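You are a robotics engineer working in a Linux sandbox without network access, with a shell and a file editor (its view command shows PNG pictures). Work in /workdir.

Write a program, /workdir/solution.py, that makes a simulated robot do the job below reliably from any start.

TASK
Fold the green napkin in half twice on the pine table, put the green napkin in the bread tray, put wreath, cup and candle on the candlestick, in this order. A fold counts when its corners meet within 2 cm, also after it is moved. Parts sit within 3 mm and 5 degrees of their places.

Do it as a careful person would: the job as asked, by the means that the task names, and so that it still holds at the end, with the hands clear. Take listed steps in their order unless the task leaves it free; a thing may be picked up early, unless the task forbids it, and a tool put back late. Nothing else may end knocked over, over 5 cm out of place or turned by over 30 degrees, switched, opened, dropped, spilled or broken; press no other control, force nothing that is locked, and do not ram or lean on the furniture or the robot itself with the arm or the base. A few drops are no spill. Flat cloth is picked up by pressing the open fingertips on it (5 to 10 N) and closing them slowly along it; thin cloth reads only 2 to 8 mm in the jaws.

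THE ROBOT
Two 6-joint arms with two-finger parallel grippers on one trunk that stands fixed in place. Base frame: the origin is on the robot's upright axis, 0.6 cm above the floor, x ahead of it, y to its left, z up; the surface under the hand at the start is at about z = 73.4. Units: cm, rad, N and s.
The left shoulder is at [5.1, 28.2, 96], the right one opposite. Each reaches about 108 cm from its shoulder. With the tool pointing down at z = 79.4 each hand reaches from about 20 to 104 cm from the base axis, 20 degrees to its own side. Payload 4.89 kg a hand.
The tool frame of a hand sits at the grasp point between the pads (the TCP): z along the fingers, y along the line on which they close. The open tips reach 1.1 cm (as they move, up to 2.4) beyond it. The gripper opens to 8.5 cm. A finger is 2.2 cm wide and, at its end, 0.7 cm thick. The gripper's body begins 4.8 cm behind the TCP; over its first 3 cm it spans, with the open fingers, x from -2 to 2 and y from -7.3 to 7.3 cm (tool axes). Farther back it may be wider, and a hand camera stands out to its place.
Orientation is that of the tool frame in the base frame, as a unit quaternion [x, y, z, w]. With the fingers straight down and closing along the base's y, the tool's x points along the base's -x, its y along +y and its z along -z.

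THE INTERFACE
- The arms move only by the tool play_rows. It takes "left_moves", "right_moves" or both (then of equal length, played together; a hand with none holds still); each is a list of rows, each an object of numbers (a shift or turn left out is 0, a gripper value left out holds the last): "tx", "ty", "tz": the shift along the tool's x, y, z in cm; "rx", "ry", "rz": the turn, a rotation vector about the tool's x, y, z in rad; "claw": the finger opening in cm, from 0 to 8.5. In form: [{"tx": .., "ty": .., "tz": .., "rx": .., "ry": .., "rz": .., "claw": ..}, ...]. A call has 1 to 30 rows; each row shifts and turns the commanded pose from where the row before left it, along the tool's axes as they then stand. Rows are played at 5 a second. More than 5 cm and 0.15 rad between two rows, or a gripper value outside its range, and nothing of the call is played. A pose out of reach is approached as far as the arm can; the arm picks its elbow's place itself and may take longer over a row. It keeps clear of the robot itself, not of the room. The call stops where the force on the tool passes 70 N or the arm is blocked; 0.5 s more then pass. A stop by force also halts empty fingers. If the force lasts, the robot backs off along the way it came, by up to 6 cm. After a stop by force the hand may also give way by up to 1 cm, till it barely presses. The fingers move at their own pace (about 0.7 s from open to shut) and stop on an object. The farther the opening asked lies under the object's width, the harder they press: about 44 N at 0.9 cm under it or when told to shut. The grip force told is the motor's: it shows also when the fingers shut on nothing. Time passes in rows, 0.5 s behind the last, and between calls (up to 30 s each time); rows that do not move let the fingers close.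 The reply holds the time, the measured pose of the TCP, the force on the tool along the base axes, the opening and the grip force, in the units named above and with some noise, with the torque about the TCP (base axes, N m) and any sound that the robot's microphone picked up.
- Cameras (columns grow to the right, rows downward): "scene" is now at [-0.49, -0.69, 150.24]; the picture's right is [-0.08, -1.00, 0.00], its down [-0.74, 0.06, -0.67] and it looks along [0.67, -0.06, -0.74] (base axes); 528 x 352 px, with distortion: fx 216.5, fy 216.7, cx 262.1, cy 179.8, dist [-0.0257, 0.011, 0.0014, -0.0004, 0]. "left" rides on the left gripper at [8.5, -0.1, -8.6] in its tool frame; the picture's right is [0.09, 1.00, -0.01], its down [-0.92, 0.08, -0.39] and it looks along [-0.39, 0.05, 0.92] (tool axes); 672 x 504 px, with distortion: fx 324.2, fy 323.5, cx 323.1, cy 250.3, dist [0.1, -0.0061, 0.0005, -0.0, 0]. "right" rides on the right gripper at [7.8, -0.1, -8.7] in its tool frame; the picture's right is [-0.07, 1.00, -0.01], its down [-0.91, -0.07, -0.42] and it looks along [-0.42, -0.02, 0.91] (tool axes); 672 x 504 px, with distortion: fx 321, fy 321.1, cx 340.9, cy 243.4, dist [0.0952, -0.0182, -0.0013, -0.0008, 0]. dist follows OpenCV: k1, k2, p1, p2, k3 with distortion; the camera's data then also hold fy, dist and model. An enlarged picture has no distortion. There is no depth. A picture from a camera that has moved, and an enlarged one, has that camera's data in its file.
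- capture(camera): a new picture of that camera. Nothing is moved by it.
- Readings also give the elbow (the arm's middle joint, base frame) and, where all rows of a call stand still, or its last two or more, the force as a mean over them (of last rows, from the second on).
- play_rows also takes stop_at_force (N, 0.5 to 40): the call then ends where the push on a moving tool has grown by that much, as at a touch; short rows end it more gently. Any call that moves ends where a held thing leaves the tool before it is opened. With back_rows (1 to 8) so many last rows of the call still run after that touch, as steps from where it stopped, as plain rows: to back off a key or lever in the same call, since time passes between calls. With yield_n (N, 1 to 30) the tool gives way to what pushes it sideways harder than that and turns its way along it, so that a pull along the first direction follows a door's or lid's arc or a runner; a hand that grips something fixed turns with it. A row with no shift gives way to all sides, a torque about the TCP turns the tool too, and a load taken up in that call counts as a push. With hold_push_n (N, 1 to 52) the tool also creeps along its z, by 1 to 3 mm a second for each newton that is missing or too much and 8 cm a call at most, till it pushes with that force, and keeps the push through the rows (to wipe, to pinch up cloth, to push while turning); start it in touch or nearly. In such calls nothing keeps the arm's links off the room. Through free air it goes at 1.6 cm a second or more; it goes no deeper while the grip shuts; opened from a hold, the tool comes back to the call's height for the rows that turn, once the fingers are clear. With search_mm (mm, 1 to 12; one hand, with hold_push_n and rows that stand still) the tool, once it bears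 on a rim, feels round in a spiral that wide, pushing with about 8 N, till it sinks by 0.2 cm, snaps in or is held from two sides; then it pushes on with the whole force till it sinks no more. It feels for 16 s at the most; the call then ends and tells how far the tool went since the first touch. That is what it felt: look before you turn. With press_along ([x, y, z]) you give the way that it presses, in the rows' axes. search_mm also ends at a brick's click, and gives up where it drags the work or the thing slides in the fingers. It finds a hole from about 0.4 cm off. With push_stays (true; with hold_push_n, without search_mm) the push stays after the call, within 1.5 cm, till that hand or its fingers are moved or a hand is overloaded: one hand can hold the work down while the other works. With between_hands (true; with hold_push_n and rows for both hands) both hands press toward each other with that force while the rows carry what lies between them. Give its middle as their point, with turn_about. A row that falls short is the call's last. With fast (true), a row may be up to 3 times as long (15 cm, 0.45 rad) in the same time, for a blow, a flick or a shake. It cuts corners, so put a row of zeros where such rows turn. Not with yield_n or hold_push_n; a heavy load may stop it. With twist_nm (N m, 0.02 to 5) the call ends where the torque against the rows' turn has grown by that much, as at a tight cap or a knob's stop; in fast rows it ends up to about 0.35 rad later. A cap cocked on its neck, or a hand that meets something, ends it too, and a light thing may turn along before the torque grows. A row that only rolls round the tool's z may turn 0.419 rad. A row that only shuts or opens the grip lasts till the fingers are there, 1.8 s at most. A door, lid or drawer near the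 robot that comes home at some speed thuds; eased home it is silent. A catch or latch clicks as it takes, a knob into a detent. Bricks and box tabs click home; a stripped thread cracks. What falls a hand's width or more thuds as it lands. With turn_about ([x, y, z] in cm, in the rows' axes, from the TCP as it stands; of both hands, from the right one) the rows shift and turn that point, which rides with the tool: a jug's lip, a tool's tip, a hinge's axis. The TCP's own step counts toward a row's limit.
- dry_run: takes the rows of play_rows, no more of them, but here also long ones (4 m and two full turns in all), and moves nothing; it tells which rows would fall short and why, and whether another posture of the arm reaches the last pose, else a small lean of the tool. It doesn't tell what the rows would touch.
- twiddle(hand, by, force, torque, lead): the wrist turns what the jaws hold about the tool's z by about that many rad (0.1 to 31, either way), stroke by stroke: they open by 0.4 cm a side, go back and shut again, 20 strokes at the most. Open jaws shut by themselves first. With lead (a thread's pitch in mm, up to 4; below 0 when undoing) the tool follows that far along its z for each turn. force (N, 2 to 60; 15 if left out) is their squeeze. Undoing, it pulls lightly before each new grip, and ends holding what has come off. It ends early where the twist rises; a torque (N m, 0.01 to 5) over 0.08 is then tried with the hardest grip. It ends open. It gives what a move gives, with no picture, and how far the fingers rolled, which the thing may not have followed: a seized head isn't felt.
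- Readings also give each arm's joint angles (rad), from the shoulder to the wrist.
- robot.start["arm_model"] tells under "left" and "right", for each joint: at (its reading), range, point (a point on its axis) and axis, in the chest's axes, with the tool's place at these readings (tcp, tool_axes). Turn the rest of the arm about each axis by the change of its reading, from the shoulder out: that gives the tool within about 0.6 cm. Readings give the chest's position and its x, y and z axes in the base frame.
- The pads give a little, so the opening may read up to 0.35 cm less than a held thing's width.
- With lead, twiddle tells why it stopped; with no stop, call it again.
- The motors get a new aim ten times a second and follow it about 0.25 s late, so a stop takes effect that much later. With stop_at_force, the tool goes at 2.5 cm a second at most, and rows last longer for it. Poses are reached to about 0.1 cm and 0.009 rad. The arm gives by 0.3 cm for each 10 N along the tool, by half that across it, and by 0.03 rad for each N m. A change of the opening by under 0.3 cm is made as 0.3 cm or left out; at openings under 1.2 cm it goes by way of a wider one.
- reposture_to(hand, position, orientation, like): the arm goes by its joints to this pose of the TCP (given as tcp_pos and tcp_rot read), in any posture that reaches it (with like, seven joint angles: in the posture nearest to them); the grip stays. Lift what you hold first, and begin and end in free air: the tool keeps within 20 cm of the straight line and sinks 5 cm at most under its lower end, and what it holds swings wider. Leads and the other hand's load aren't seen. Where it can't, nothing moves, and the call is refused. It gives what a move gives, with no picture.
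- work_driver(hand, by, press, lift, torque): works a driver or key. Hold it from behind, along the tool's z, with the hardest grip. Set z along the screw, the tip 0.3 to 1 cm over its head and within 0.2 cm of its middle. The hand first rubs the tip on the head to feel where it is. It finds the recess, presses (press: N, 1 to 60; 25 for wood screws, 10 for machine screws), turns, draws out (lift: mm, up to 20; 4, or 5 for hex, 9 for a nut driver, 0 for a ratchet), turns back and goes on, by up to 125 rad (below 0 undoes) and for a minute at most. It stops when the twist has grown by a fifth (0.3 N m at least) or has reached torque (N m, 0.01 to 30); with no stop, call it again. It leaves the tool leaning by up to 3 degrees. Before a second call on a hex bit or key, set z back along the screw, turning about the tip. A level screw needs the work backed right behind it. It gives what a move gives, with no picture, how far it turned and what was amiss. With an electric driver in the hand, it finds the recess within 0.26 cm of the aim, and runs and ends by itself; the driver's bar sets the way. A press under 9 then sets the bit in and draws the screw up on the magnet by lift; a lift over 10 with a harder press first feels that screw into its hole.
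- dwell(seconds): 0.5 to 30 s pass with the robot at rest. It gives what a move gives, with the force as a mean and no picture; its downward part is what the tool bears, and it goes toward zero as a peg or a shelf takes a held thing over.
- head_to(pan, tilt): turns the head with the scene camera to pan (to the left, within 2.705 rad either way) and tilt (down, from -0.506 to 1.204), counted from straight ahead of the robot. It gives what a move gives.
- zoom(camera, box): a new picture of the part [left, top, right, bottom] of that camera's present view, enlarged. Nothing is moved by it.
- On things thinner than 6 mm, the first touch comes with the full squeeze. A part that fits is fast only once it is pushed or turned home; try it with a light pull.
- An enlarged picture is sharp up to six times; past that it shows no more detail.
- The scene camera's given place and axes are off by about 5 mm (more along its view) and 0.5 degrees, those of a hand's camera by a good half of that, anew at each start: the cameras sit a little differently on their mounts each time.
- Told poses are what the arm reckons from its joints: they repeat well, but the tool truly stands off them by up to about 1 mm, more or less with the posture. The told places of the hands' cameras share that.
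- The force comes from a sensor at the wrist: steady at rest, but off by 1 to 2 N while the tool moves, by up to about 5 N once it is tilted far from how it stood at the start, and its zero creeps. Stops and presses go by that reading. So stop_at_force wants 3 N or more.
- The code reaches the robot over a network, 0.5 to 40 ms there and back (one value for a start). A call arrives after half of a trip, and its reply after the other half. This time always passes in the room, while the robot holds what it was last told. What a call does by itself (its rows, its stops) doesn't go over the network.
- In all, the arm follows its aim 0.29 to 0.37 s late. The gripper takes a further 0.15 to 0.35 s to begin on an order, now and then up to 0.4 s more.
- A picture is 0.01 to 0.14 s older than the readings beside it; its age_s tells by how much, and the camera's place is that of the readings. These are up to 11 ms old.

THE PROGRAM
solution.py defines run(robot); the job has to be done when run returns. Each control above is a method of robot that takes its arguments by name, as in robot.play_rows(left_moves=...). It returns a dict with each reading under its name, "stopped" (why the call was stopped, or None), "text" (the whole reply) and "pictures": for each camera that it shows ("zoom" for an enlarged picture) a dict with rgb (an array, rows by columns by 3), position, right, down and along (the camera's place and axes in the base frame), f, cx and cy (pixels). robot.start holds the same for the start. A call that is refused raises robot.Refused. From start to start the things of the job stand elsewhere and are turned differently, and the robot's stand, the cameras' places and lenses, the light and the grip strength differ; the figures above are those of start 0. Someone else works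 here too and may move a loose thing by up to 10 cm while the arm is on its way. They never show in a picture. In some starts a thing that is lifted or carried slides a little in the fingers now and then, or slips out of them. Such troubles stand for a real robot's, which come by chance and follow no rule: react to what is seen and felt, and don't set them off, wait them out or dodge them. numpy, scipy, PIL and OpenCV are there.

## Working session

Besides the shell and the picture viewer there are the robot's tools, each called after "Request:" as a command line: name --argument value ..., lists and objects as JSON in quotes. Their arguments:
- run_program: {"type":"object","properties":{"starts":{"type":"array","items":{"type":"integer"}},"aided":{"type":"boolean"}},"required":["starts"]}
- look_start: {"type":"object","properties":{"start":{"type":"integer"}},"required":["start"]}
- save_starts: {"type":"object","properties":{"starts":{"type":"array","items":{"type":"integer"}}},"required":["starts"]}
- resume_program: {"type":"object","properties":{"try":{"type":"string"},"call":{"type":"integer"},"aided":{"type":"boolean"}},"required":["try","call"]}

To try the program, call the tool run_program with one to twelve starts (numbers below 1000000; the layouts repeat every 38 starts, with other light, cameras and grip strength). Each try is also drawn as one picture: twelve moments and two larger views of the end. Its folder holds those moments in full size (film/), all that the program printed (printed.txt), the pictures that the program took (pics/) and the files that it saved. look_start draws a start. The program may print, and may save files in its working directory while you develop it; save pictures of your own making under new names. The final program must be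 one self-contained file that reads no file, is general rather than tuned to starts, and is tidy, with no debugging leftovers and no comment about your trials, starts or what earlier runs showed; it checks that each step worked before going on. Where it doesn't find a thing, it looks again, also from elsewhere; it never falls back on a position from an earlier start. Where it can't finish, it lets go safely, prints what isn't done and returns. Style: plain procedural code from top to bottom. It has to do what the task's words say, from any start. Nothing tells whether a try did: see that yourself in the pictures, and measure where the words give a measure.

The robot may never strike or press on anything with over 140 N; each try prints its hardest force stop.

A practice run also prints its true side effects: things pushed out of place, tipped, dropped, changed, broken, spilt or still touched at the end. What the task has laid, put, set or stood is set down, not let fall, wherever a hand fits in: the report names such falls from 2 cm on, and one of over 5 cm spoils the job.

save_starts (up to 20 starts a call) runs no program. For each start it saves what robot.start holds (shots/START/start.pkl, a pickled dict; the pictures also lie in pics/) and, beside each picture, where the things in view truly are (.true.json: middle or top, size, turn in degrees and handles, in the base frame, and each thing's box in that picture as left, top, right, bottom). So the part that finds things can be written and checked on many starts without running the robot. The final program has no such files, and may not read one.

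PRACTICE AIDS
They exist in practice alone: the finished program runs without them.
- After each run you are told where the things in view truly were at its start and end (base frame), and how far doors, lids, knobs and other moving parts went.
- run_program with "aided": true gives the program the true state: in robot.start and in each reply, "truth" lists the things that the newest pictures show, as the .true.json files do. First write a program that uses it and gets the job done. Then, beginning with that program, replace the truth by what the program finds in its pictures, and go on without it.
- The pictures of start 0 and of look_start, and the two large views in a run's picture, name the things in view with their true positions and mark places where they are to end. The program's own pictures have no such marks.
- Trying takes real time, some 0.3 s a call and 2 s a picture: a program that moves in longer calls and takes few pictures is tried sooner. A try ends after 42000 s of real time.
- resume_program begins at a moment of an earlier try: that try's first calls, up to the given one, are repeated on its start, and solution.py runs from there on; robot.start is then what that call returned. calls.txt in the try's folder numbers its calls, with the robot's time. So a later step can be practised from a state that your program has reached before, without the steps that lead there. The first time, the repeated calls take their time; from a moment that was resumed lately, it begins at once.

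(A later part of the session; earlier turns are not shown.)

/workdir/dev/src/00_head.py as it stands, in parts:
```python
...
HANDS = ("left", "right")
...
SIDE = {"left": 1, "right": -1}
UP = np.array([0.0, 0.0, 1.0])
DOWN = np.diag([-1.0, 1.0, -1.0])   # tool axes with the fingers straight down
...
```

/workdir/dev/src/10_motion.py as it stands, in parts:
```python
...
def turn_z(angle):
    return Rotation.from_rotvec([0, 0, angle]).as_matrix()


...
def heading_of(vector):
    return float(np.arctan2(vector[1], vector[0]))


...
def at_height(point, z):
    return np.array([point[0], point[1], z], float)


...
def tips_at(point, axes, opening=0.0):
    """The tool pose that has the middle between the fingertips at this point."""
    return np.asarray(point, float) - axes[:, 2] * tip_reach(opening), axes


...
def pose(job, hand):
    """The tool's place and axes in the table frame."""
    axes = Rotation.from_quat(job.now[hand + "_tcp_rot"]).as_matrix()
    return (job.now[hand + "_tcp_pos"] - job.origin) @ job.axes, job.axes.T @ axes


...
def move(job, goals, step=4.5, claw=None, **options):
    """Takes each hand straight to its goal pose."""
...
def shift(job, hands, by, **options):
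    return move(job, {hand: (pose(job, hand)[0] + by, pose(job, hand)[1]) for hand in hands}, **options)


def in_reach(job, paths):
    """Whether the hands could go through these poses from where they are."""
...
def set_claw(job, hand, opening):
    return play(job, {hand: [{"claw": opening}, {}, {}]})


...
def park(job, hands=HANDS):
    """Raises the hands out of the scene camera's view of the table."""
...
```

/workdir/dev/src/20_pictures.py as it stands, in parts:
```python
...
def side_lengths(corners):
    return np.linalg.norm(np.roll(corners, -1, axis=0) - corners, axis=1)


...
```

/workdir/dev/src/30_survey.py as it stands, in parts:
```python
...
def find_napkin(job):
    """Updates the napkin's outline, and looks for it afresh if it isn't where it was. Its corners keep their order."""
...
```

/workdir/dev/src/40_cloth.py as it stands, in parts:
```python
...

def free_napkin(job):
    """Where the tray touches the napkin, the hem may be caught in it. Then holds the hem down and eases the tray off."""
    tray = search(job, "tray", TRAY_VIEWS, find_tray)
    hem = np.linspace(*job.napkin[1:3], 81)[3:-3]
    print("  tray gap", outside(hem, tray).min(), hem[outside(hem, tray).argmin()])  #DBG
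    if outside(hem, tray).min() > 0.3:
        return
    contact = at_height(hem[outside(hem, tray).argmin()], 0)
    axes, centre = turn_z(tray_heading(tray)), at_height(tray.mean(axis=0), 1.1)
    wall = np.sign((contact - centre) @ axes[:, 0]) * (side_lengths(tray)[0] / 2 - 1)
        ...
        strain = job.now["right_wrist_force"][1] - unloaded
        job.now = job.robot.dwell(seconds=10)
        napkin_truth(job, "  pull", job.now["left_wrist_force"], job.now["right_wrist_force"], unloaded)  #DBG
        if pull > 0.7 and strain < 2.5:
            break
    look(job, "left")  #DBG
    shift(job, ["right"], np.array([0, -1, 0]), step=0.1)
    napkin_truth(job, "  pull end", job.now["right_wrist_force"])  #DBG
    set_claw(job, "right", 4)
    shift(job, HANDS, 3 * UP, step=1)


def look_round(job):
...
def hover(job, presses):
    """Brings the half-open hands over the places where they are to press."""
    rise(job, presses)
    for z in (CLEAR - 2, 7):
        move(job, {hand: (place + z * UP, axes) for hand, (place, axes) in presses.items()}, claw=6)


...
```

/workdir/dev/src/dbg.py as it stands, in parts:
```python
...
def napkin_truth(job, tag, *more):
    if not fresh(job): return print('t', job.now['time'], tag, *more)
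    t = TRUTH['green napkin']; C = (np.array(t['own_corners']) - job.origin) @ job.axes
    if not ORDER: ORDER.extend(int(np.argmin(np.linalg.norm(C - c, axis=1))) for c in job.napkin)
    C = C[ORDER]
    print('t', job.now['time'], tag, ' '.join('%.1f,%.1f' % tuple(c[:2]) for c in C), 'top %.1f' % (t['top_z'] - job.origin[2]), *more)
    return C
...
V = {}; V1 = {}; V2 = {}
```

```bash
cd /workdir/dev && cat src/10_motion.py src/20_pictures.py src/30_survey.py src/dbg.py; cat final.sh mk.sh p4.py p5.py
```

```text
# ---------------------------------------------------------------- geometry

def turn_x(angle):
    return Rotation.from_rotvec([angle, 0, 0]).as_matrix()


def turn_y(angle):
    return Rotation.from_rotvec([0, angle, 0]).as_matrix()


def turn_z(angle):
    return Rotation.from_rotvec([0, 0, angle]).as_matrix()


def along(angle):
    """The level unit vector with this heading."""
    return np.stack([np.cos(angle), np.sin(angle), 0 * angle], axis=-1)


def heading_of(vector):
    return float(np.arctan2(vector[1], vector[0]))


def wrap(angle, period=2 * np.pi):
    return (angle + period / 2) % period - period / 2


def at_height(point, z):
    return np.array([point[0], point[1], z], float)


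def moved(points, pivot, turn, by):
    return pivot + by + (points - pivot) @ turn_z(turn).T


def lean_and_yaw(axes):
    """Tool axes as a lean from straight down (two numbers) and a yaw."""
    pivot = np.cross(UP, -axes[:, 2])
    sine = np.linalg.norm(pivot)
    lean = pivot / max(sine, 1e-9) * np.arctan2(sine, -axes[2, 2])
    level = Rotation.from_rotvec(-lean).as_matrix() @ axes @ DOWN
    return np.array([lean[0], lean[1], heading_of(level[:, 0])])


def between(start, end, share):
    """A pose on the way between two others. The yaw never passes the wrist's stop."""
    a, b = lean_and_yaw(start[1]), lean_and_yaw(end[1])
    lean_x, lean_y, yaw = a + share * (b - a)
    axes = Rotation.from_rotvec([lean_x, lean_y, 0]).as_matrix() @ turn_z(yaw) @ DOWN
    return start[0] + share * (end[0] - start[0]), axes


def tip_reach(opening):
    return float(np.interp(opening, [0, 2, 4, 6, 8.5], [2.46, 2.47, 2.31, 1.95, 1.15]))


def tips_at(point, axes, opening=0.0):
    """The tool pose that has the middle between the fingertips at this point."""
    return np.asarray(point, float) - axes[:, 2] * tip_reach(opening), axes


# ---------------------------------------------------------------- moving

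def pose(job, hand):
    """The tool's place and axes in the table frame."""
    axes = Rotation.from_quat(job.now[hand + "_tcp_rot"]).as_matrix()
    return (job.now[hand + "_tcp_pos"] - job.origin) @ job.axes, job.axes.T @ axes


def gap(job, hand):
    return job.now[hand + "_finger_gap"]


def rows_through(start, poses, claws):
    rows = []
    for goal, claw in zip(poses, claws):
        shift = (goal[0] - start[0]) @ start[1]
        turn = Rotation.from_matrix(start[1].T @ goal[1]).as_rotvec()
        row = dict(zip(("tx", "ty", "tz", "rx", "ry", "rz"), map(float, [*shift, *turn])))
        if claw is not None:
            row["claw"] = float(claw)
        rows.append(row)
        start = goal
    return rows


def play(job, rows, **options):
    """Plays rows for one or both hands. Returns why they ended early, or None."""
    for first in range(0, len(next(iter(rows.values()))), 30):
        moves = {hand + "_moves": some[first:first + 30] for hand, some in rows.items()}
        job.now = job.robot.play_rows(**moves, **options)
        if job.now["stopped"]:
            return job.now["stopped"]
        if "out of reach" in job.now["text"]:
            return "out of reach"
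    return None


def follow(job, paths, claws=None, **options):
    """Takes each hand through its list of poses, one row for each."""
    rows = {}
    for hand, poses in paths.items():
        openings = claws if isinstance(claws, list) else [claws] * len(poses)
        rows[hand] = rows_through(pose(job, hand), poses, openings)
    return play(job, rows, **options)


def move(job, goals, step=4.5, claw=None, **options):
    """Takes each hand straight to its goal pose."""
    count = 1
    for hand, goal in goals.items():
        way = [between(pose(job, hand), goal, k / 8) for k in range(9)]
        turn = 8 * max(Rotation.from_matrix(a[1].T @ b[1]).magnitude() for a, b in zip(way, way[1:]))
        length = np.linalg.norm(way[-1][0] - way[0][0])
        count = max(count, int(np.ceil(length / step)), int(np.ceil(turn / 0.14)))
    paths = {hand: [between(pose(job, hand), goal, (k + 1) / count) for k in range(count)]
             for hand, goal in goals.items()}
    return follow(job, paths, claw, **options)


def shift(job, hands, by, **options):
    return move(job, {hand: (pose(job, hand)[0] + by, pose(job, hand)[1]) for hand in hands}, **options)


def in_reach(job, paths):
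    """Whether the hands could go through these poses from where they are."""
    moves = {}
    for hand, poses in paths.items():
        way = [pose(job, hand)]
        for goal in poses:
            way += [between(way[-1], goal, share) for share in (1 / 3, 2 / 3, 1)]
        moves[hand + "_moves"] = rows_through(way[0], way[1:], [None] * len(way))
    return "fall short" not in job.robot.dry_run(**moves)["text"]


def clear_of_stick(job, poses):
    """Whether a hand in these poses keeps off the candlestick. Balls stand for fingers, body and camera."""
    balls = np.array([[0, 0, 0, 3], [0, 4, -5, 3], [0, -4, -5, 3], [0, 0, -10, 4.5], [0, 0, -17, 5.5], [8.7, 0, -9.7, 2.6]])
    for place, axes in poses:
        centres = place + balls[:, :3] @ axes.T - job.socket
        centres[:, 2] = np.maximum(centres[:, 2], 0)
        if np.any(np.linalg.norm(centres, axis=1) < balls[:, 3] + 2.8):
            return False
    return True


def set_claw(job, hand, opening):
    return play(job, {hand: [{"claw": opening}, {}, {}]})


def rise(job, hands, **options):
    low = [hand for hand in hands if pose(job, hand)[0][2] < CLEAR - 1]
    if low:
        move(job, {hand: (at_height(pose(job, hand)[0], CLEAR), pose(job, hand)[1]) for hand in low}, **options)


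def park(job, hands=HANDS):
    """Raises the hands out of the scene camera's view of the table."""
    rise(job, hands)
    goals = {}
    for hand in hands:
        place = at_height((np.array([52.0, 27.0 * SIDE[hand], 0]) - job.origin) @ job.axes, 45)
        if np.linalg.norm(place - pose(job, hand)[0]) > 3:
            goals[hand] = place, turn_z(np.clip(lean_and_yaw(pose(job, hand)[1])[2], -2.2, 2.2)) @ DOWN
    if goals:
        move(job, goals)
# ---------------------------------------------------------------- pictures

def camera_pose(job, picture):
    """A picture's viewpoint and axes (right, down, along) in the table frame, with the mount's error taken out."""
    axes = np.column_stack([picture["right"], picture["down"], picture["along"]])
    error, mount = job.mount_error[picture["camera"]], picture["mount"]
    place = picture["position"] + mount @ error[:3]
    axes = Rotation.from_rotvec(mount @ error[3:]).as_matrix() @ axes
    return (place - job.origin) @ job.axes, job.axes.T @ axes


def project(job, picture, points):
    """Pixel columns and rows of points in the table frame; far outside for points out of view."""
    place, axes = camera_pose(job, picture)
    seen = (points - place) @ axes
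    depth = np.maximum(seen[..., 2], 1e-3)
    x, y = np.clip(seen[..., 0] / depth, -1.7, 1.7), np.clip(seen[..., 1] / depth, -1.7, 1.7)
    k1, k2, p1, p2, k3 = picture.get("dist", np.zeros(5))
    r2 = x * x + y * y
    gain = 1 + r2 * (k1 + r2 * (k2 + r2 * k3))
    x, y = x * gain + 2 * p1 * x * y + p2 * (r2 + 2 * x * x), y * gain + 2 * p2 * x * y + p1 * (r2 + 2 * y * y)
    return picture["cx"] + picture["f"] * x, picture["cy"] + picture.get("fy", picture["f"]) * y


def colours(job, picture, points):
    """The colours at a two-dimensional array of points; NaN outside the picture."""
    u, v = project(job, picture, points)
    rgb = picture["rgb"] * job.gains[picture["camera"]]
    return cv2.remap(*map(np.float32, (rgb, u, v)), cv2.INTER_LINEAR, borderValue=(np.nan,) * 3)


def look(job, camera, points=None):
    """A new picture, enlarged on the given points if there are any."""
    whole = job.robot.capture(camera=camera)["pictures"][camera]
    extra = {"camera": camera, "mount": np.column_stack([whole["right"], whole["down"], whole["along"]])}
    whole = {**whole, **extra}
    if points is None:
        return whole
    u, v = project(job, whole, points)
    size = np.array(whole["rgb"].shape[1::-1])
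    low, high = np.array([u.min(), v.min()]), np.array([u.max(), v.max()])
    margin = np.maximum(size / 6 - (high - low), 2) / 2
    box = np.clip([low - margin, high + margin], 0, size).astype(int).ravel()
    if min(box[2:] - box[:2]) < 16:
        return whole
    return {**job.robot.zoom(camera=camera, box=box.tolist())["pictures"]["zoom"], **extra}


def circle(centre, radius, count=24):
    return centre + radius * along(np.arange(count) * 2 * np.pi / count)


def grid(centre, half, pitch):
    """A level square of points round a centre. The first index runs along x."""
    steps = np.arange(-half, half + pitch / 2, pitch)
    x, y = np.meshgrid(steps, steps, indexing="ij")
    return centre + np.stack([x, y, 0 * x], axis=-1)


def profiles(start, end, offsets, count=40):
    """Rows of points across a line. Positive offsets lie to its right."""
    return np.linspace(start, end, count)[:, None] + offsets[:, None] * along(heading_of(end - start) - np.pi / 2)


def is_green(rgb):
    return rgb[..., 1] > 1.06 * np.maximum(rgb[..., 0], rgb[..., 2]) + 3


def is_wood(rgb):
    return (rgb[..., 0] > 0.98 * rgb[..., 1]) & (rgb[..., 0] > 1.25 * rgb[..., 2] + 4)


def rectangle(centre, heading, length, width):
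    """Corners in anticlockwise order. For heading 0: near left, near right, far right, far left."""
    signs = np.array([[-1, 1, 0], [-1, -1, 0], [1, -1, 0], [1, 1, 0]])
    return centre + signs * [length / 2, width / 2, 0] @ turn_z(heading).T


def box_round(points, margin):
    centre, size, degrees = cv2.minAreaRect(points[:, :2].astype(np.float32))
    return rectangle(at_height(centre, points[0, 2]), np.radians(degrees), *np.add(size, 2 * margin))


def side_lengths(corners):
    return np.linalg.norm(np.roll(corners, -1, axis=0) - corners, axis=1)


def sides(corners):
    return list(zip(corners, np.roll(corners, -1, axis=0)))


def right_of(points, start, end):
    """How far points lie to the right of a line, which is outside for the sides of an outline."""
    return (points - start) @ along(heading_of(end - start) - np.pi / 2)


def outside(points, corners):
    return np.max([right_of(points, *side) for side in sides(corners)], axis=0)


# ---------------------------------------------------------------- finding the napkin

def hem_points(job, picture, start, end, spread):
    """Points near a line at which green cloth gives way to wood."""
    points = profiles(start, end, np.arange(-spread - 0.4, spread + 1.2, 0.04))[1:-1]
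    found = []
    for row, rgb in zip(points, cv2.blur(np.nan_to_num(colours(job, picture, points)), (3, 1))):
        green = np.lib.stride_tricks.sliding_window_view(is_green(rgb), 36)
        for first in np.flatnonzero(green[:, :8].all(axis=1) & ~green[:, 8] & ~green[:, 14:].any(axis=1))[:1]:
            tint = rgb[first:first + 24] @ [-1, 1, 0]
            if is_wood(rgb[first + 23]):
                found.append(row[first + np.argmin(tint > (tint[0] + tint[-1]) / 2)])
    found, eye = np.reshape(found, (-1, 3)), camera_pose(job, picture)[0]
    return found[eye[2] > 0.55 * np.linalg.norm(found - eye, axis=1)]


def warped(corners, shifts):
    """An outline with each corner shifted on the table by its own two numbers."""
    return corners + np.pad(shifts.reshape(4, 2), ((0, 0), (0, 1)))


def track_outline(job, corners, from_x=1.0):
    """Fits an expected outline of the cloth to the hems that all three cameras show. None if it doesn't lie about there."""
    centre = corners.mean(axis=0)
    pictures = [look(job, "scene", centre + 1.3 * (corners - centre)), *(look(job, hand) for hand in HANDS)]

    def outline(values):
        return warped(moved(corners, centre, values[2] / 20, at_height(values, 0)), values[3:])

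    def misfit(values):
        errors = [np.arcsinh(right_of(points, *side) / 0.2) for points, side in zip(hems, sides(outline(values)))]
        return np.concatenate([values[:3] / 10, values[3:] / 0.25, *errors])

    values = np.zeros(11)
    for spread in (3, 1.5, 0.7):
        hems = [np.vstack([hem_points(job, picture, *side, spread) for picture in pictures])
                for side in sides(outline(values))]
        hems = [points[points[:, 0] > from_x] for points in hems]
        values = least_squares(misfit, values).x
    counts = np.reshape([len(points) for points in hems], (2, 2))
    job.dbg = counts.ravel()  #DBG
    return outline(values) if counts.sum(axis=0).min() >= 12 else None


def find_napkin(job):
    """Updates the napkin's outline, and looks for it afresh if it isn't where it was. Its corners keep their order."""
    found = track_outline(job, job.napkin)
    if found is None:
        print("  lost", job.dbg)  #DBG
        shape = job.napkin - job.napkin.mean(axis=0)
        patch = search(job, "napkin", CLOTH_VIEWS, find_patch, "cloth", *np.sort(side_lengths(shape)[:2]), 0.1)
        patch = max((np.roll(patch, k, axis=0) for k in range(4)),
                    key=lambda box: np.sum(box * shape) - 20 * np.abs(side_lengths(box) - side_lengths(shape)).sum())
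        turn = heading_of(patch[1] - patch[0]) - heading_of(shape[1] - shape[0])
        found = track_outline(job, moved(shape, 0, turn, patch.mean(axis=0)))
    if found is None:
        raise RuntimeError("the napkin does not lie flat on the table")
    job.napkin = found


# ---------------------------------------------------------------- survey

def balance_colours(job):
    """Takes out each camera's colour cast, judging by the greenest part of the work area, which is the napkin."""
    for camera in CAMERAS:
        rgb = colours(job, look(job, camera), grid(job.middle, 30, 0.5)).reshape(-1, 3)
        rgb = rgb[np.isfinite(rgb).all(axis=1)] + 1
        greenness = (rgb[:, 1] + 20) / (rgb[:, 0] + 20)
        cloth = np.median(rgb[greenness >= np.percentile(greenness, 80)], axis=0)
        job.gains[camera] = np.clip(NAPKIN_COLOUR * cloth[1] / cloth, 0.78, 1.28)


def calibrate(job, pictures, corners, spread):
    """Finds the errors of the camera mounts that make all pictures agree on the flat napkin's outline."""
    leeway = np.concatenate([np.repeat([0.5, 0.009] if camera == "scene" else [0.3, 0.005], 3) for camera in CAMERAS])
    sightings = []
    for picture in pictures:
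        place, axes = camera_pose(job, picture)
        for side, (start, end) in enumerate(sides(corners)):
            sightings.append((picture, side, (hem_points(job, picture, start, end, spread) - place) @ axes))

    def misfit(values):
        job.mount_error = dict(zip(CAMERAS, values[8:].reshape(-1, 6)))
        outline = sides(warped(corners, values[:8]))
        errors = [values[8:] / leeway]
        for picture, side, rays in sightings:
            place, axes = camera_pose(job, picture)
            rays = rays @ axes.T
            off = right_of(place + rays * (corners[0, 2] - place[2]) / rays[:, 2:], *outline[side])
            errors.append(np.arcsinh(off / 0.2))
        return np.concatenate(errors)

    values = least_squares(misfit, np.zeros(8 + len(leeway)), x_scale=np.concatenate([np.ones(8), leeway])).x
    misfit(values)
    job.dbg = misfit(values)[18:] * 0.2  #DBG
    return warped(corners, values[:8])


def find_table_edge(job, pictures, corners):
    """A point on the table's near edge and the heading across it: the line that all pictures show in one place."""
    middle = at_height(corners.mean(axis=0), 0)
    offsets = np.arange(15, 50, 0.05)
    best = (0, None, None)
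    for heading in np.arange(-0.3, 0.3, 0.003):
        points = profiles(middle - 36 * along(heading - np.pi / 2), middle + 36 * along(heading - np.pi / 2), offsets, 48)
        bare = outside(points, corners)[:, 2:-2] > 0.4
        steps = []
        for picture in pictures:
            rgb = np.log(colours(job, picture, points) + 10)
            steps.append(np.where(bare, np.minimum(np.abs(rgb[:, 4:] - rgb[:, :-4]).sum(axis=2), 1), np.nan))
        score = np.nansum(steps, axis=(0, 1)) / (np.isfinite(steps).sum(axis=(0, 1)) + 20)
        if score.max() > best[0]:
            best = (score.max(), middle - offsets[2 + np.argmax(score)] * along(heading), heading)
    return best[1:]


def find_open_napkin(job):
    return search(job, "napkin", CLOTH_VIEWS, find_patch, "cloth", NAPKIN_WIDTH, NAPKIN_WIDTH, 0.1)


def measure_napkin(job):
    """Looks at the napkin from all sides and feels its height. Returns its outline and the hands' pictures, or None."""
    centre, pictures = find_open_napkin(job).mean(axis=0), []
    for x, y, z, yaw, roll, lean in [(-6, 18, 24, 0.5, 0, 0), (2, 19, 15, -0.8, -0.5, 0), (-8, 20, 15, -2.5, 0, -0.6),
                                     (-16, 20, 22, -1.57, 0, 0), (-13, 12, 7, -1.57, 0, 0)]:
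        move(job, {hand: tips_at(centre + [x, y * side, z], turn_y(lean) @ turn_x(roll * side) @ turn_z(yaw * side) @ DOWN)
                   for hand, side in SIDE.items()}, claw=8.5)
        pictures += [look(job, hand) for hand in HANDS]
    shift(job, ["left"], -4 * UP, step=1, claw=5)
    touched = shift(job, ["left"], -5.8 * UP, step=0.2, stop_at_force=4)
    height = pose(job, "left")[0][2] - tip_reach(5) - 0.1
    corners = find_open_napkin(job)
    print("  survey", touched is not None, corners.mean(axis=0) - centre, height)  #DBG
    if not touched or np.linalg.norm(corners.mean(axis=0) - centre) > 0.6:
        return None
    job.origin = job.origin + height * UP
    overview = look(job, "scene", circle(centre, 31))
    for spread in (4.5, 3, 1, 0.6):
        corners = calibrate(job, [*pictures, overview], corners, spread)
    print("calib", len(job.dbg), job.dbg.std(), side_lengths(corners), np.array(list(job.gains.values()))[:, ::2])  #DBG
    return (corners, pictures) if np.ptp(side_lengths(corners)) < 2 else None


def survey(job):
    """Calibrates the cameras on the flat napkin and sets up the table frame."""
    job.now = job.robot.head_to(pan=0, tilt=0.85)
    balance_colours(job)
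    measured = measure_napkin(job) or measure_napkin(job) or measure_napkin(job)
    if not measured:
        raise RuntimeError("the napkin could not be measured")
    corners, pictures = measured
    point, heading = find_table_edge(job, pictures, corners)
    origin = (point @ along(heading) - 0.2) * along(heading)
    job.origin, job.axes = job.origin + origin, turn_z(heading)
    corners = (corners - origin) @ job.axes
    job.napkin = np.roll(corners, -np.argmax(corners @ [-1, 1, 0]), axis=0)
    job.middle = np.array([28, job.napkin[:, 1].mean(), 0])
    place, axes = pose(job, "left")
    job.left_camera = (camera_pose(job, look(job, "left"))[0] - place) @ axes


# ---- development aids
import pickle, traceback
def print(*a):
    with open('log.txt', 'a') as f: f.write(' '.join(str(np.round(x, 2).tolist()) if isinstance(x, (np.ndarray, float, np.floating)) else str(x) for x in a) + '\n')
TRUTH = {}
FULL = {'candlestick': 'brass candlestick', 'wreath': 'leaf wreath', 'cup': 'drip cup', 'candle': 'red candle', 'tray': 'bread tray', 'napkin': 'green napkin'}
def note(r):
    for t in r.get('truth', []): TRUTH[t['name'] + ('_top' if 'top' in t else '')] = t
    return r
class Spy:
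    def __init__(s, robot): s.r = robot; s.aided = 'truth' in robot.start; note(robot.start); s.stale = True
    def __getattr__(s, k): return getattr(s.r, k)
    def capture(s, **k): s.stale = False; return note(s.r.capture(**k))
    def play_rows(s, **k): s.stale = True; return s.r.play_rows(**k)
def fresh(job):
    if job.robot.aided and job.robot.stale: job.robot.capture(camera='scene')
    return job.robot.aided
def tc(job, name): return (np.array(TRUTH[FULL[name]]['centre']) - job.origin) @ job.axes
def check(job, name, place, *more):
    print('  t', job.now['time'], name, 'seen off', (place - (tc(job, name) if fresh(job) else 0))[:2], *more)
def result(job, name):
    if fresh(job):
        t = TRUTH[FULL[name]]; s = TRUTH[FULL['candlestick']]
        print('  t', job.now['time'], 'RESULT', name, (tc(job, name) - tc(job, 'candlestick'))[:2], 'bottom/s', round((t['foot_top_z'][0] - s['foot_top_z'][0]) / s['size'][2], 3), 'tilt', t['tilt'], 's', s['size'][2])
def napkin_truth(job, tag, *more):
    if not fresh(job): return print('t', job.now['time'], tag, *more)
    t = TRUTH['green napkin']; C = (np.array(t['own_corners']) - job.origin) @ job.axes
    if not ORDER: ORDER.extend(int(np.argmin(np.linalg.norm(C - c, axis=1))) for c in job.napkin)
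    C = C[ORDER]
    print('t', job.now['time'], tag, ' '.join('%.1f,%.1f' % tuple(c[:2]) for c in C), 'top %.1f' % (t['top_z'] - job.origin[2]), *more)
    return C
_look = look; COUNT = [0]
def look(job, camera, points=None):
    pic = _look(job, camera, points); COUNT[0] += 1
    names = [f.name for f in traceback.extract_stack()[:-1] if not f.name.startswith(('look', '<', 'search'))]
    state = {k: v for k, v in vars(job).items() if k not in ('robot', 'now', 'dbg', 'room')}
    pickle.dump({'pic': pic, 'truth': dict(TRUTH), **state, 'now': {k: v for k, v in job.now.items() if k.startswith(('left_', 'right_', 'time'))}}, open('%03d_%s_%s.pkl' % (COUNT[0], names[-1], camera), 'wb'))
    return pic
_play = play
def play(job, rows, **options):
    why = _play(job, rows, **options)
    if why and 'as was asked' not in why: print('  t', job.now['time'], 'ENDED', why[:80], [l[:200] for l in job.now['text'].split('\n') if 'out of reach' in l], [f.name for f in traceback.extract_stack()[-6:-1]])
    return why
def fold_truth(job, *more):
    if not fresh(job): return print('t', job.now['time'], 'FOLD', *more)
    t = TRUTH['green napkin']; C = ((np.array(t['own_corners']) - job.origin) @ job.axes)[ORDER]
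    print('t', job.now['time'], 'FOLD', ' '.join('%.1f,%.1f,%.1f' % tuple(c) for c in C), '| pairs %.1f %.1f' % (np.linalg.norm(C[0] - C[3]), np.linalg.norm(C[1] - C[2])), 'max %.2f' % np.linalg.norm(C[:, None] - C, axis=2).max(), 'top %.1f' % (t['top_z'] - job.origin[2]), *more)
ORDER = []
V = {}; V1 = {}; V2 = {}
cd /workdir/dev/src
python3 - <<'P'
import glob,re
s=''
for f in sorted(glob.glob('[0-9]*.py')):
    t=''.join(l for l in open(f) if not l.rstrip().endswith('#DBG')).strip('\n')
    s+=('\n\n\n' if s else '')+t
open('/workdir/solution.py','w').write(s+'\n')
P
python3 -m pyflakes /workdir/solution.py; python3 -m py_compile /workdir/solution.py; wc /workdir/solution.py
cd /workdir/dev/src; cat [0-9]*.py dbg.py $1 > /workdir/solution.py; python3 -m pyflakes /workdir/solution.py 2>/dev/null || python3 -m py_compile /workdir/solution.py

def variant(job):
    c = TRUTH['green napkin']['centre'][:2] if job.robot.aided else [0, 0]
    LAY=[[70.9, -5.0], [61.0, -8.6], [56.6, -6.2], [63.4, -2.4], [62.1, -0.1], [53.4, 5.3], [60.6, -7.3], [69.4, 1.2], [60.2, -3.7], [59.6, 4.9], [63.7, 0.3], [57.2, -4.5], [64.5, 8.7], [77.2, 5.5], [64.3, 5.0], [65.1, -1.2], [69.9, -9.0], [62.5, -3.6], [64.2, -1.8], [71.9, -10.3], [58.7, 8.0], [53.4, 6.7], [69.6, -4.9], [69.9, -6.3], [59.3, 2.8], [60.9, 0.0], [72.8, 15.9], [61.3, -5.6], [66.6, 4.6], [73.0, -4.9], [50.6, 8.1], [62.3, -12.4], [58.7, -5.6], [58.6, -10.3], [71.6, 2.3], [68.0, -6.0], [69.2, 2.9], [63.1, -9.3]]
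    n = int(np.argmin(np.linalg.norm(np.array(LAY) - c, axis=1)))
    print('variant', n, V1, V2)
def variant(job):
    V["steps"] = 4
```

```bash
cd /workdir/dev && cp -r src src_053 && python3 - <<'P'
import re
p='src/40_cloth.py'; s=open(p).read()
s=s.replace('''def free_napkin(job):
''','''def smooth_hem(job):
    """Presses on both ends of the right hem and draws them apart, which takes out its pleats."""
    park(job)
    find_napkin(job)
    napkin_truth(job, "before smoothing", side_lengths(job.napkin))  #DBG
    axes = turn_z(heading_of(job.napkin[2] - job.napkin[1]))
    presses = {hand: tips_at(at_height(end, 0.3) + axes @ [5 * SIDE[hand], 3, 0], axes @ turn_z(-1.3 * SIDE[hand]) @ DOWN, 6)
               for hand, end in zip(HANDS, job.napkin[1:3])}
    if in_reach(job, {hand: [press] for hand, press in presses.items()}):
        hover(job, presses)
        move(job, presses, step=1.2)
        apart = {hand: (pose(job, hand)[0] - 1.2 * SIDE[hand] * axes[:, 0], presses[hand][1]) for hand in HANDS}
        move(job, apart, step=0.08, hold_push_n=6)
        napkin_truth(job, "drawn apart", job.now["left_wrist_force"], job.now["right_wrist_force"])  #DBG
        shift(job, HANDS, 7 * UP, step=3)
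    park(job); find_napkin(job); napkin_truth(job, "after smoothing", side_lengths(job.napkin))  #DBG


def free_napkin(job):
''')
s=s.replace('''    set_claw(job, "right", 4)
    shift(job, HANDS, 3 * UP, step=1)
''','''    set_claw(job, "right", 4)
    shift(job, HANDS, 3 * UP, step=1)
    smooth_hem(job)
''')
open(p,'w').write(s)
P
cat > p6.py <<'P'

def variant(job):
    V["steps"] = 2
P
sh mk.sh ../p6.py; ls /workdir /workdir/runs 2>/dev/null | tail -20; cat fs.py; cat mkres.py; cat b1.py; cat m4.py; cat m3.py
```

```text
053_start1928
053_start1929
053_start1930
053_start1931
053_start1932
053_start1933
053_start1934
053_start1935
054_start1936
054_start1937
054_start1941
054_start1943
054_start1946
054_start1949
054_start1951
054_start1952
054_start1956
054_start1957
054_start1958
054_start1961
import sys,glob,re,numpy as np
for d in sorted(glob.glob('/workdir/runs/'+sys.argv[1]+'*')):
    L=open(d+'/log.txt').read().split('\n'); o=[d.split('start')[-1]]; f=lambda v:','.join('%.1f'%x for x in v); x0=0
    for l in L:
        if l.startswith('  grip left'): o.append('\n  t'+l.split()[5])
        if 'hem ahead' in l: o.append(('m%.1f' if 'left' in l else '%.1f')%float(l.split()[-1].replace('None','nan')))
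        if '~lifted' in l and 'top' in l: x0=float(l.split()[5].split(',')[0])
        if '~laid' in l and 'top' in l and l.split()[-2]!='top': o.append('(%.1f)'%(float(l.split()[5].split(',')[0])-x0))
        if 'FOLD' in l and '|' in l:
            C=np.array([list(map(float,c.split(','))) for c in l.split()[3:7]]); mx=float(re.search(r'max (\S+)',l)[1])
            if l.strip().endswith(']'): o.append('[%s %s]'%(f(C[0]-C[3]),f(C[1]-C[2])) if mx>20 else '[%s max %.1f]'%(f((C[0]+C[3]-C[1]-C[2])/2),mx))
            elif C[0,1]<-12 and mx<20: o.append('>%.1f'%mx); last=f((C[0]+C[3]-C[1]-C[2])/2)+' '+l[l.index('top'):]
        if 'napkin seen' in l: o.append(last)
        if 'Stopped' in l: o.append(l[:70])
    print(*o)
"""mkres.py 'run/pattern' body.py : debug build that resumes with the job state of that look"""
import sys,glob,pickle,base64,subprocess
f=sorted(glob.glob('/workdir/runs/'+sys.argv[1]+'.pkl'))[0]
D=pickle.load(open(f,'rb')); [D.pop(k) for k in ('pic','truth')]; t=D.pop('now')['time']
body=open(sys.argv[2]).read()
open('pr.py','w').write(f'''
import base64
def variant(job): pass
def run(robot):
    job = SimpleNamespace(**pickle.loads(base64.b64decode({base64.b64encode(pickle.dumps(D))!r})))
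    job.robot = Spy(robot); job.now = robot.start; ORDER.extend(range(4))
    trial(job)
{body}
{sys.argv[3] if len(sys.argv)>3 else ''}
''')
subprocess.run('sh mk.sh ../pr.py',shell=True)
L=[l.strip() for l in open(f.rsplit('/',1)[0]+'/calls.txt') if l[0].isdigit()]
print(t,[l for l in L if abs(float(l.split()[1])-t)<0.5])
def trial(job):
    tray = find_tray(job, look_at_table(job))
    for point in [(15, 30, 0.1), (15, 26, 0.1)] + V['path']:
        move(job, {"right": over_tray(tray, *point)}, step=1.5)
    fold_truth(job, job.now['right_wrist_force'])
    x, z, tilt = V['path'][-1]
    way = [(x, z, tilt, 0.7)] + [(x - back, z + up, tilt, 1.5) for back, up in V['stroke']]
    follow(job, {"right": [over_tray(tray, *point) for point in way]}, 1.5)
    fold_truth(job)
    look(job, "right")
    park(job)
    look(job, "scene", tray); fold_truth(job)
import sys,cv2,numpy as np,glob
W=int(sys.argv[1]); H=W*3//4; per=2000//W; ims=[]
for a in sys.argv[2:]:
    d,ns=a.split(':')
    for n in ns.split(','):
        f=glob.glob(f'/workdir/runs/{d}/pics/{int(n):03d}_*.png')[0]
        im=cv2.imread(f); k=min(W/im.shape[1],H/im.shape[0]); im=cv2.resize(im,None,fx=k,fy=k,interpolation=cv2.INTER_AREA); o=np.zeros((H,W,3),np.uint8); o[:im.shape[0],:im.shape[1]]=im[:H,:W]
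        cv2.putText(o,f.split('start')[1].replace('/pics','')[:-4],(5,15),0,0.5,(0,255,255),1); ims.append(o)
per=min(per,len(ims))
while len(ims)%per: ims.append(ims[0]*0)
cv2.imwrite('/workdir/dev/v.png',np.vstack([np.hstack(ims[i:i+per]) for i in range(0,len(ims),per)]))
import sys,pickle,cv2,numpy as np,glob,os
W=int(sys.argv[1]); H=W*3//4; ims=[]
for f in [f for n in sys.argv[2:] for f in sorted(glob.glob('/workdir/runs/'+n+'.pkl'))]:
    im=pickle.load(open(f,'rb'))['pic']['rgb']; k=min(W/im.shape[1],H/im.shape[0]); im=cv2.resize(im,None,fx=k,fy=k,interpolation=cv2.INTER_AREA); o=np.zeros((H,W,3),np.uint8); o[:im.shape[0],:im.shape[1]]=im[:H,:W]
    cv2.putText(o,f[14:-4].replace('_start','/'),(5,15),0,0.45,(255,255,0),1); ims.append(o)
per=min(len(ims),max(1,2000//W))
while len(ims)%per: ims.append(ims[0]*0)
cv2.imwrite('/workdir/dev/v.png',np.vstack([np.hstack(ims[i:i+per]) for i in range(0,len(ims),per)])[:,:,::-1])
```

```bash
cd /workdir/dev && sh mk.sh ../p5.py
```

```text
(no output)
```

Request:
run_program --starts '[1914,1952,11,2,4,32]' --aided true

```text
start 1914: the program ran to its end; ended at 318 s after 262 calls; force stops 0; side effects: none; picture: runs/055_start1914/film.png
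truly, at the start (base frame, cm): green napkin middle [64.3, 5.0, 73.3], its own corners [[43.7, 24.3, 73.3], [45.0, -15.6, 73.3], [84.9, -14.4, 73.3], [83.6, 25.6, 73.3]], 100% lying open; pine table top [74.3, -44.5, 73.3], turned 179.0 degrees; bread tray top [69.8, -31.5, 73.8], turned -99.0 degrees; brass candlestick middle [89.1, 32.9, 77.9], turned -72.0 degrees; leaf wreath middle [59.5, 36.1, 74.0], turned -85.0 degrees; drip cup middle [74.2, 30.2, 74.0], turned -152.0 degrees; red candle middle [47.0, 39.5, 74.6], turned 87.0 degrees; bread tray middle [69.8, -31.5, 74.4], turned -99.0 degrees; candle rest middle [47.0, 39.8, 73.8], turned -93.0 degrees
truly, at the end (base frame, cm): green napkin middle [68.4, -33.2, 74.7], its own corners [[61.9, -24.0, 73.9], [65.3, -23.5, 74.7], [62.5, -24.0, 73.9], [62.6, -24.4, 74.2]], 20% lying open; pine table top [74.3, -44.5, 73.3], turned 179.0 degrees; bread tray top [69.7, -33.7, 73.8], turned -100.0 degrees; brass candlestick middle [89.1, 32.9, 77.9], turned -72.0 degrees; leaf wreath middle [59.5, 36.1, 74.0], turned -85.0 degrees; drip cup middle [74.2, 30.2, 74.0], turned -152.0 degrees; red candle middle [47.0, 39.5, 74.6], turned 87.0 degrees

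start 1952: the program ran to its end; ended at 306 s after 256 calls; force stops 0; side effects: none; picture: runs/055_start1952/film.png
truly, at the start (base frame, cm): green napkin middle [64.3, 5.0, 73.3], its own corners [[43.7, 24.3, 73.3], [45.0, -15.6, 73.3], [84.9, -14.4, 73.3], [83.6, 25.6, 73.3]], 100% lying open; pine table top [74.3, -44.5, 73.3], turned 179.0 degrees; bread tray top [69.8, -31.5, 73.8], turned -99.0 degrees; brass candlestick middle [89.1, 32.9, 77.9], turned -72.0 degrees; leaf wreath middle [59.5, 36.1, 74.0], turned -85.0 degrees; drip cup middle [74.2, 30.2, 74.0], turned -152.0 degrees; red candle middle [47.0, 39.5, 74.6], turned 87.0 degrees; candle rest middle [47.0, 39.8, 73.8], turned -93.0 degrees; bread tray middle [69.8, -31.5, 74.4], turned -99.0 degrees
truly, at the end (base frame, cm): green napkin middle [69.5, -31.8, 74.4], its own corners [[61.6, -23.3, 73.9], [62.6, -22.1, 73.9], [61.6, -23.5, 73.9], [62.7, -23.7, 74.2]], 21% lying open; pine table top [74.3, -44.5, 73.3], turned 179.0 degrees; bread tray top [69.9, -33.3, 73.8], turned -99.0 degrees; brass candlestick middle [89.1, 32.9, 77.9], turned -72.0 degrees; leaf wreath middle [59.5, 36.1, 74.0], turned -85.0 degrees; drip cup middle [74.2, 30.2, 74.0], turned -152.0 degrees; red candle middle [47.0, 39.5, 74.6], turned 87.0 degrees

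start 11: the program ran to its end; ended at 385 s after 292 calls; force stops 0; side effects: none; picture: runs/055_start11/film.png
truly, at the start (base frame, cm): green napkin middle [57.2, -4.5, 73.6], its own corners [[37.5, 15.8, 73.6], [36.9, -24.2, 73.6], [76.7, -24.8, 74.1], [77.5, 15.2, 73.6]], 100% lying open; pine table top [68.6, -53.3, 73.6], turned -177.0 degrees; bread tray top [65.1, -40.2, 74.2], turned -77.0 degrees; brass candlestick middle [70.5, 27.7, 78.4], turned 99.0 degrees; leaf wreath middle [47.0, 27.6, 74.4], turned -167.0 degrees; drip cup middle [60.9, 24.7, 74.4], turned -110.0 degrees; red candle middle [35.4, 27.8, 75.0], turned -164.0 degrees; bread tray middle [65.1, -40.2, 74.9], turned -77.0 degrees; candle rest middle [35.3, 28.1, 74.1], turned -74.0 degrees; door lever middle [99.9, 60.2, 101.7], turned to -0.0 degrees (shut 0.0, open 40.0)
truly, at the end (base frame, cm): green napkin middle [66.1, -40.5, 74.7], its own corners [[56.7, -35.9, 75.5], [56.4, -34.6, 76.4], [55.6, -33.5, 75.9], [55.8, -36.2, 75.8]], 22% lying open; pine table top [68.6, -53.3, 73.6], turned -177.0 degrees; bread tray top [65.7, -42.5, 74.2], turned -78.0 degrees; brass candlestick middle [70.5, 27.7, 78.4], turned 99.0 degrees; leaf wreath middle [47.0, 27.6, 74.4], turned -167.0 degrees; drip cup middle [60.9, 24.7, 74.4], turned -110.0 degrees; red candle middle [35.4, 27.8, 75.0], turned -164.0 degrees
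truly, parts that move: door lever turns from 0 (shut) to 40 (open) degrees: -0 at the start, -0 to -0 on the way, -0 at the end

start 2: the program ran to its end; ended at 292 s after 247 calls; force stops 0; side effects: none; picture: runs/055_start2/film.png
truly, at the start (base frame, cm): green napkin middle [56.6, -6.2, 74.6], its own corners [[37.3, 14.5, 74.6], [35.9, -25.5, 74.6], [75.9, -26.9, 74.6], [77.3, 13.1, 74.6]], 100% lying open; pine table top [68.8, -56.2, 74.6], turned 180.0 degrees; bread tray top [60.9, -41.1, 75.2], turned -98.0 degrees; brass candlestick middle [78.9, 25.1, 79.4], turned 0.0 degrees; leaf wreath middle [50.8, 29.5, 75.3], turned 59.0 degrees; drip cup middle [65.1, 21.8, 75.3], turned -69.0 degrees; red candle middle [40.9, 24.0, 76.0], turned 95.0 degrees; bread tray middle [60.9, -41.1, 75.9], turned -98.0 degrees; candle rest middle [40.9, 24.4, 75.1], turned -85.0 degrees; door lever middle [106.4, 55.4, 102.6], turned to -0.0 degrees (shut 0.0, open 40.0)
truly, at the end (base frame, cm): green napkin middle [60.4, -41.3, 75.9], its own corners [[52.0, -34.3, 76.4], [54.2, -31.3, 77.5], [54.9, -32.3, 75.5], [53.8, -32.9, 76.5]], 20% lying open; pine table top [68.8, -56.2, 74.6], turned 180.0 degrees; bread tray top [61.5, -42.8, 75.2], turned -97.0 degrees; brass candlestick middle [78.9, 25.1, 79.4], turned 0.0 degrees; leaf wreath middle [50.8, 29.5, 75.3], turned 59.0 degrees; drip cup middle [65.1, 21.8, 75.3], turned -69.0 degrees; red candle middle [40.9, 24.0, 76.0], turned 95.0 degrees
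truly, parts that move: door lever turns from 0 (shut) to 40 (open) degrees: -0 at the start, -0 to -0 on the way, -0 at the end

start 4: the program ran to its end; ended at 311 s after 264 calls; force stops 0; side effects: none; picture: runs/055_start4/film.png
truly, at the start (base frame, cm): green napkin middle [62.1, -0.1, 73.4], its own corners [[42.8, 20.6, 73.4], [41.4, -19.4, 73.4], [81.4, -20.8, 73.4], [82.8, 19.2, 73.4]], 100% lying open; pine table top [72.6, -49.8, 73.4], turned -178.0 degrees; bread tray top [61.0, -36.7, 74.0], turned -81.0 degrees; brass candlestick middle [83.7, 31.3, 78.3], turned 24.0 degrees; leaf wreath middle [59.7, 28.1, 74.2], turned 120.0 degrees; drip cup middle [70.2, 39.7, 74.2], turned -25.0 degrees; red candle middle [45.4, 30.3, 74.8], turned 101.0 degrees; candle rest middle [45.3, 30.7, 73.9], turned -79.0 degrees; bread tray middle [61.0, -36.7, 74.7], turned -81.0 degrees
truly, at the end (base frame, cm): green napkin middle [60.7, -37.0, 74.6], its own corners [[51.7, -31.2, 75.2], [52.1, -28.9, 75.2], [51.7, -29.5, 74.2], [51.2, -31.2, 75.4]], 21% lying open; pine table top [72.6, -49.8, 73.4], turned -178.0 degrees; bread tray top [61.4, -38.6, 74.0], turned -81.0 degrees; brass candlestick middle [83.7, 31.3, 78.3], turned 24.0 degrees; leaf wreath middle [59.7, 28.1, 74.2], turned 120.0 degrees; drip cup middle [70.2, 39.7, 74.2], turned -25.0 degrees; red candle middle [45.4, 30.3, 74.8], turned 101.0 degrees

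start 32: the program ran to its end; ended at 300 s after 250 calls; force stops 0; side effects: none; picture: runs/055_start32/film.png
truly, at the start (base frame, cm): green napkin middle [58.7, -5.6, 73.1], its own corners [[40.5, 16.0, 73.1], [37.1, -23.8, 73.1], [77.0, -27.2, 73.1], [80.3, 12.7, 73.1]], 100% lying open; pine table top [66.8, -55.3, 73.1], turned 178.0 degrees; bread tray top [56.2, -39.8, 73.7], turned -93.0 degrees; brass candlestick middle [77.5, 28.2, 77.8], turned 179.0 degrees; leaf wreath middle [57.9, 29.9, 73.8], turned -81.0 degrees; drip cup middle [60.4, 19.6, 73.8], turned -85.0 degrees; red candle middle [40.4, 30.0, 74.4], turned 159.0 degrees; candle rest middle [40.9, 31.0, 73.6], turned -69.0 degrees; bread tray middle [56.2, -39.8, 74.3], turned -93.0 degrees
truly, at the end (base frame, cm): green napkin middle [56.5, -39.9, 74.3], its own corners [[49.2, -32.6, 74.7], [48.7, -30.8, 74.9], [48.4, -31.4, 73.7], [47.5, -33.0, 74.7]], 22% lying open; pine table top [66.8, -55.3, 73.1], turned 178.0 degrees; bread tray top [56.2, -41.7, 73.7], turned -92.0 degrees; brass candlestick middle [77.5, 28.2, 77.8], turned 179.0 degrees; leaf wreath middle [57.9, 29.9, 73.8], turned -81.0 degrees; drip cup middle [60.4, 19.6, 73.8], turned -85.0 degrees; red candle middle [40.4, 30.0, 74.4], turned 159.0 degrees
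```

```bash
cd /workdir/dev && python3 fs.py 055; for s in 1914 1952 11 2 4 32; do echo == $s; grep -E "smoothing|apart|pull end|ENDED" ../runs/055_start$s/log.txt; done
```

```text
11 
  t-0.7 m-0.3 -0.6 (0.1) [-0.9,-0.6,0.1 0.3,1.5,0.6] 
  t-0.7 m2.6 -0.5 (1.5) m2.6 -0.9 (2.6) m2.4 -0.8 (3.4) m2.4 -0.9 (4.2) [-2.2,0.7,0.1 max 3.2] >2.7 >2.7 0.1,-2.0,-0.5 top 4.9
1914 
  t-0.7 m-0.5 0.2 (0.3) [1.0,-1.0,0.3 -2.6,-1.2,0.0] 
  t-0.7 m-0.6 0.3 (-0.6) [-0.8,0.8,0.4 max 3.1] >3.5 >3.5 -1.7,-0.5,-0.2 top 4.3
1952 
  t-0.7 m-0.3 0.0 (0.3) [0.7,-0.8,0.1 -0.2,-1.0,0.0] 
  t-0.7 m-0.0 0.0 (0.1) [-0.7,-0.2,0.2 max 1.3] >1.7 >1.7 0.1,-0.7,0.2 top 4.5
2 
  t-0.7 m-0.6 0.0 (0.2) [1.5,-1.6,0.0 0.4,-0.9,1.3] 
  t-0.7 m0.9 -0.2 (0.4) m1.2 -0.2 (0.7) [-2.5,0.8,0.7 max 4.2] >3.9 >3.9 -1.7,-1.8,-0.1 top 5.7
32 
  t-0.7 m0.4 0.5 (0.7) m0.4 0.4 (0.9) m0.3 0.6 (1.2) [-1.2,-0.5,0.3 -0.3,-0.3,0.0] 
  t-0.7 m0.6 -0.3 (0.3) [-1.5,-0.4,0.1 max 1.8] >2.6 >2.5 -0.1,-1.7,0.4 top 4.0
4 
  t-0.7 m-0.3 0.6 (0.6) [-0.3,-0.6,0.1 0.0,0.1,0.1] 
  t-0.7 m1.0 -0.3 (0.9) m0.9 -0.5 (1.2) [-1.8,0.0,0.1 max 1.8] >2.5 >2.5 -0.5,-2.0,0.6 top 4.4
== 1914
t 129.5   pull end 3.5,24.6 6.0,-15.4 43.9,-14.6 43.6,25.4 top 1.0 [0.2, 1.8, -0.8]
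t 137.3 before smoothing 3.5,24.6 5.7,-15.4 43.9,-14.6 43.6,25.4 top 0.9 [39.53, 38.58, 40.04, 40.15]
t 147.3 drawn apart 3.8,22.9 5.8,-15.1 44.7,-14.5 43.8,23.6 top 0.6 [2.4, 0.2, 5.2] [-3.2, 0.1, 7.3]
t 152.6 after smoothing 3.5,22.2 6.9,-15.8 44.8,-14.5 43.6,23.9 top 0.9 [36.2, 38.51, 37.86, 40.22]
== 1952
t 129.2   pull end 3.5,24.7 5.7,-15.3 43.7,-14.5 43.5,25.5 top 1.4 [0.3, 1.5, 0.0]
t 136.5 before smoothing 3.5,24.8 5.5,-15.2 43.7,-14.5 43.5,25.5 top 1.4 [39.72, 38.66, 40.05, 40.07]
t 147.7 drawn apart 4.2,24.1 5.6,-15.0 44.6,-13.9 44.1,24.5 top 0.1 [2.9, 0.0, 6.0] [-2.4, -0.8, 6.7]
t 152.8 after smoothing 4.2,23.6 6.7,-15.5 44.7,-14.1 44.2,24.3 top 0.5 [36.93, 39.09, 37.96, 40.06]
== 11
t 190.6   pull end 8.0,12.5 6.3,-27.4 44.6,-29.1 47.9,10.6 top 1.1 [0.1, 0.7, 0.3]
t 199.4 before smoothing 8.0,12.5 6.3,-27.4 44.7,-29.0 47.9,10.7 top 1.1 [40.06, 39.14, 39.67, 40.07]
t 211.3 drawn apart 7.7,9.5 6.3,-27.6 45.8,-29.0 47.6,7.9 top 3.2 [4.2, -0.4, 7.6] [-4.4, -0.7, 6.7]
  t 212.4 ENDED stopped in row 3 (left hand): the held thing left the tool; the commanded pose i [] ['free_napkin', 'smooth_hem', 'shift', 'move', 'follow']
t 216.9 after smoothing 7.8,9.9 6.4,-28.0 43.8,-30.7 47.7,7.4 top 2.1 [35.32, 38.97, 34.89, 39.94]
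== 2
t 114.6   pull end 3.6,14.2 2.1,-25.8 42.0,-27.4 43.5,12.6 top 0.1 [0.5, 0.8, -0.3]
t 122.3 before smoothing 3.6,14.2 2.0,-25.8 42.0,-27.4 43.5,12.6 top 0.1 [39.91, 39.82, 39.85, 39.97]
t 133.9 drawn apart 3.2,11.1 2.5,-26.0 42.1,-27.1 43.0,9.9 top 0.1 [3.8, 0.6, 5.7] [-3.7, -0.3, 6.9]
t 140.4 after smoothing 3.2,11.3 2.8,-26.4 40.6,-27.3 43.2,9.3 top 0.1 [34.78, 38.68, 35.09, 39.99]
== 4
t 127.3   pull end 7.9,18.8 5.0,-21.1 44.9,-24.1 47.8,15.9 top 0.0 [-1.5, 2.4, 3.3]
t 134.8 before smoothing 7.9,18.8 5.0,-21.1 44.9,-24.1 47.8,15.9 top 0.0 [39.94, 39.94, 39.94, 39.94]
t 144.8 drawn apart 7.4,15.4 5.2,-21.0 45.1,-23.3 47.1,13.0 top 0.0 [4.5, 0.5, 6.0] [-4.1, -0.4, 5.6]
t 150.2 after smoothing 7.3,16.0 5.4,-21.3 42.6,-24.3 47.2,12.6 top 0.0 [34.68, 38.53, 35.36, 40.15]
== 32
t 117.7   pull end 6.8,17.1 4.5,-22.9 44.4,-25.2 46.7,14.8 top 0.1 [0.7, 1.0, 0.5]
t 125.8 before smoothing 6.8,17.1 4.5,-22.9 44.4,-25.1 46.7,14.8 top 0.1 [40.08, 39.92, 39.95, 39.91]
t 136.4 drawn apart 6.0,13.8 4.6,-22.9 44.7,-24.4 45.8,12.1 top 0.1 [4.8, -1.1, 6.8] [-3.7, 1.1, 6.0]
t 142.2 after smoothing 5.9,14.3 4.4,-23.1 42.4,-25.3 45.9,11.4 top 0.1 [35.22, 38.43, 35.27, 40.12]
```

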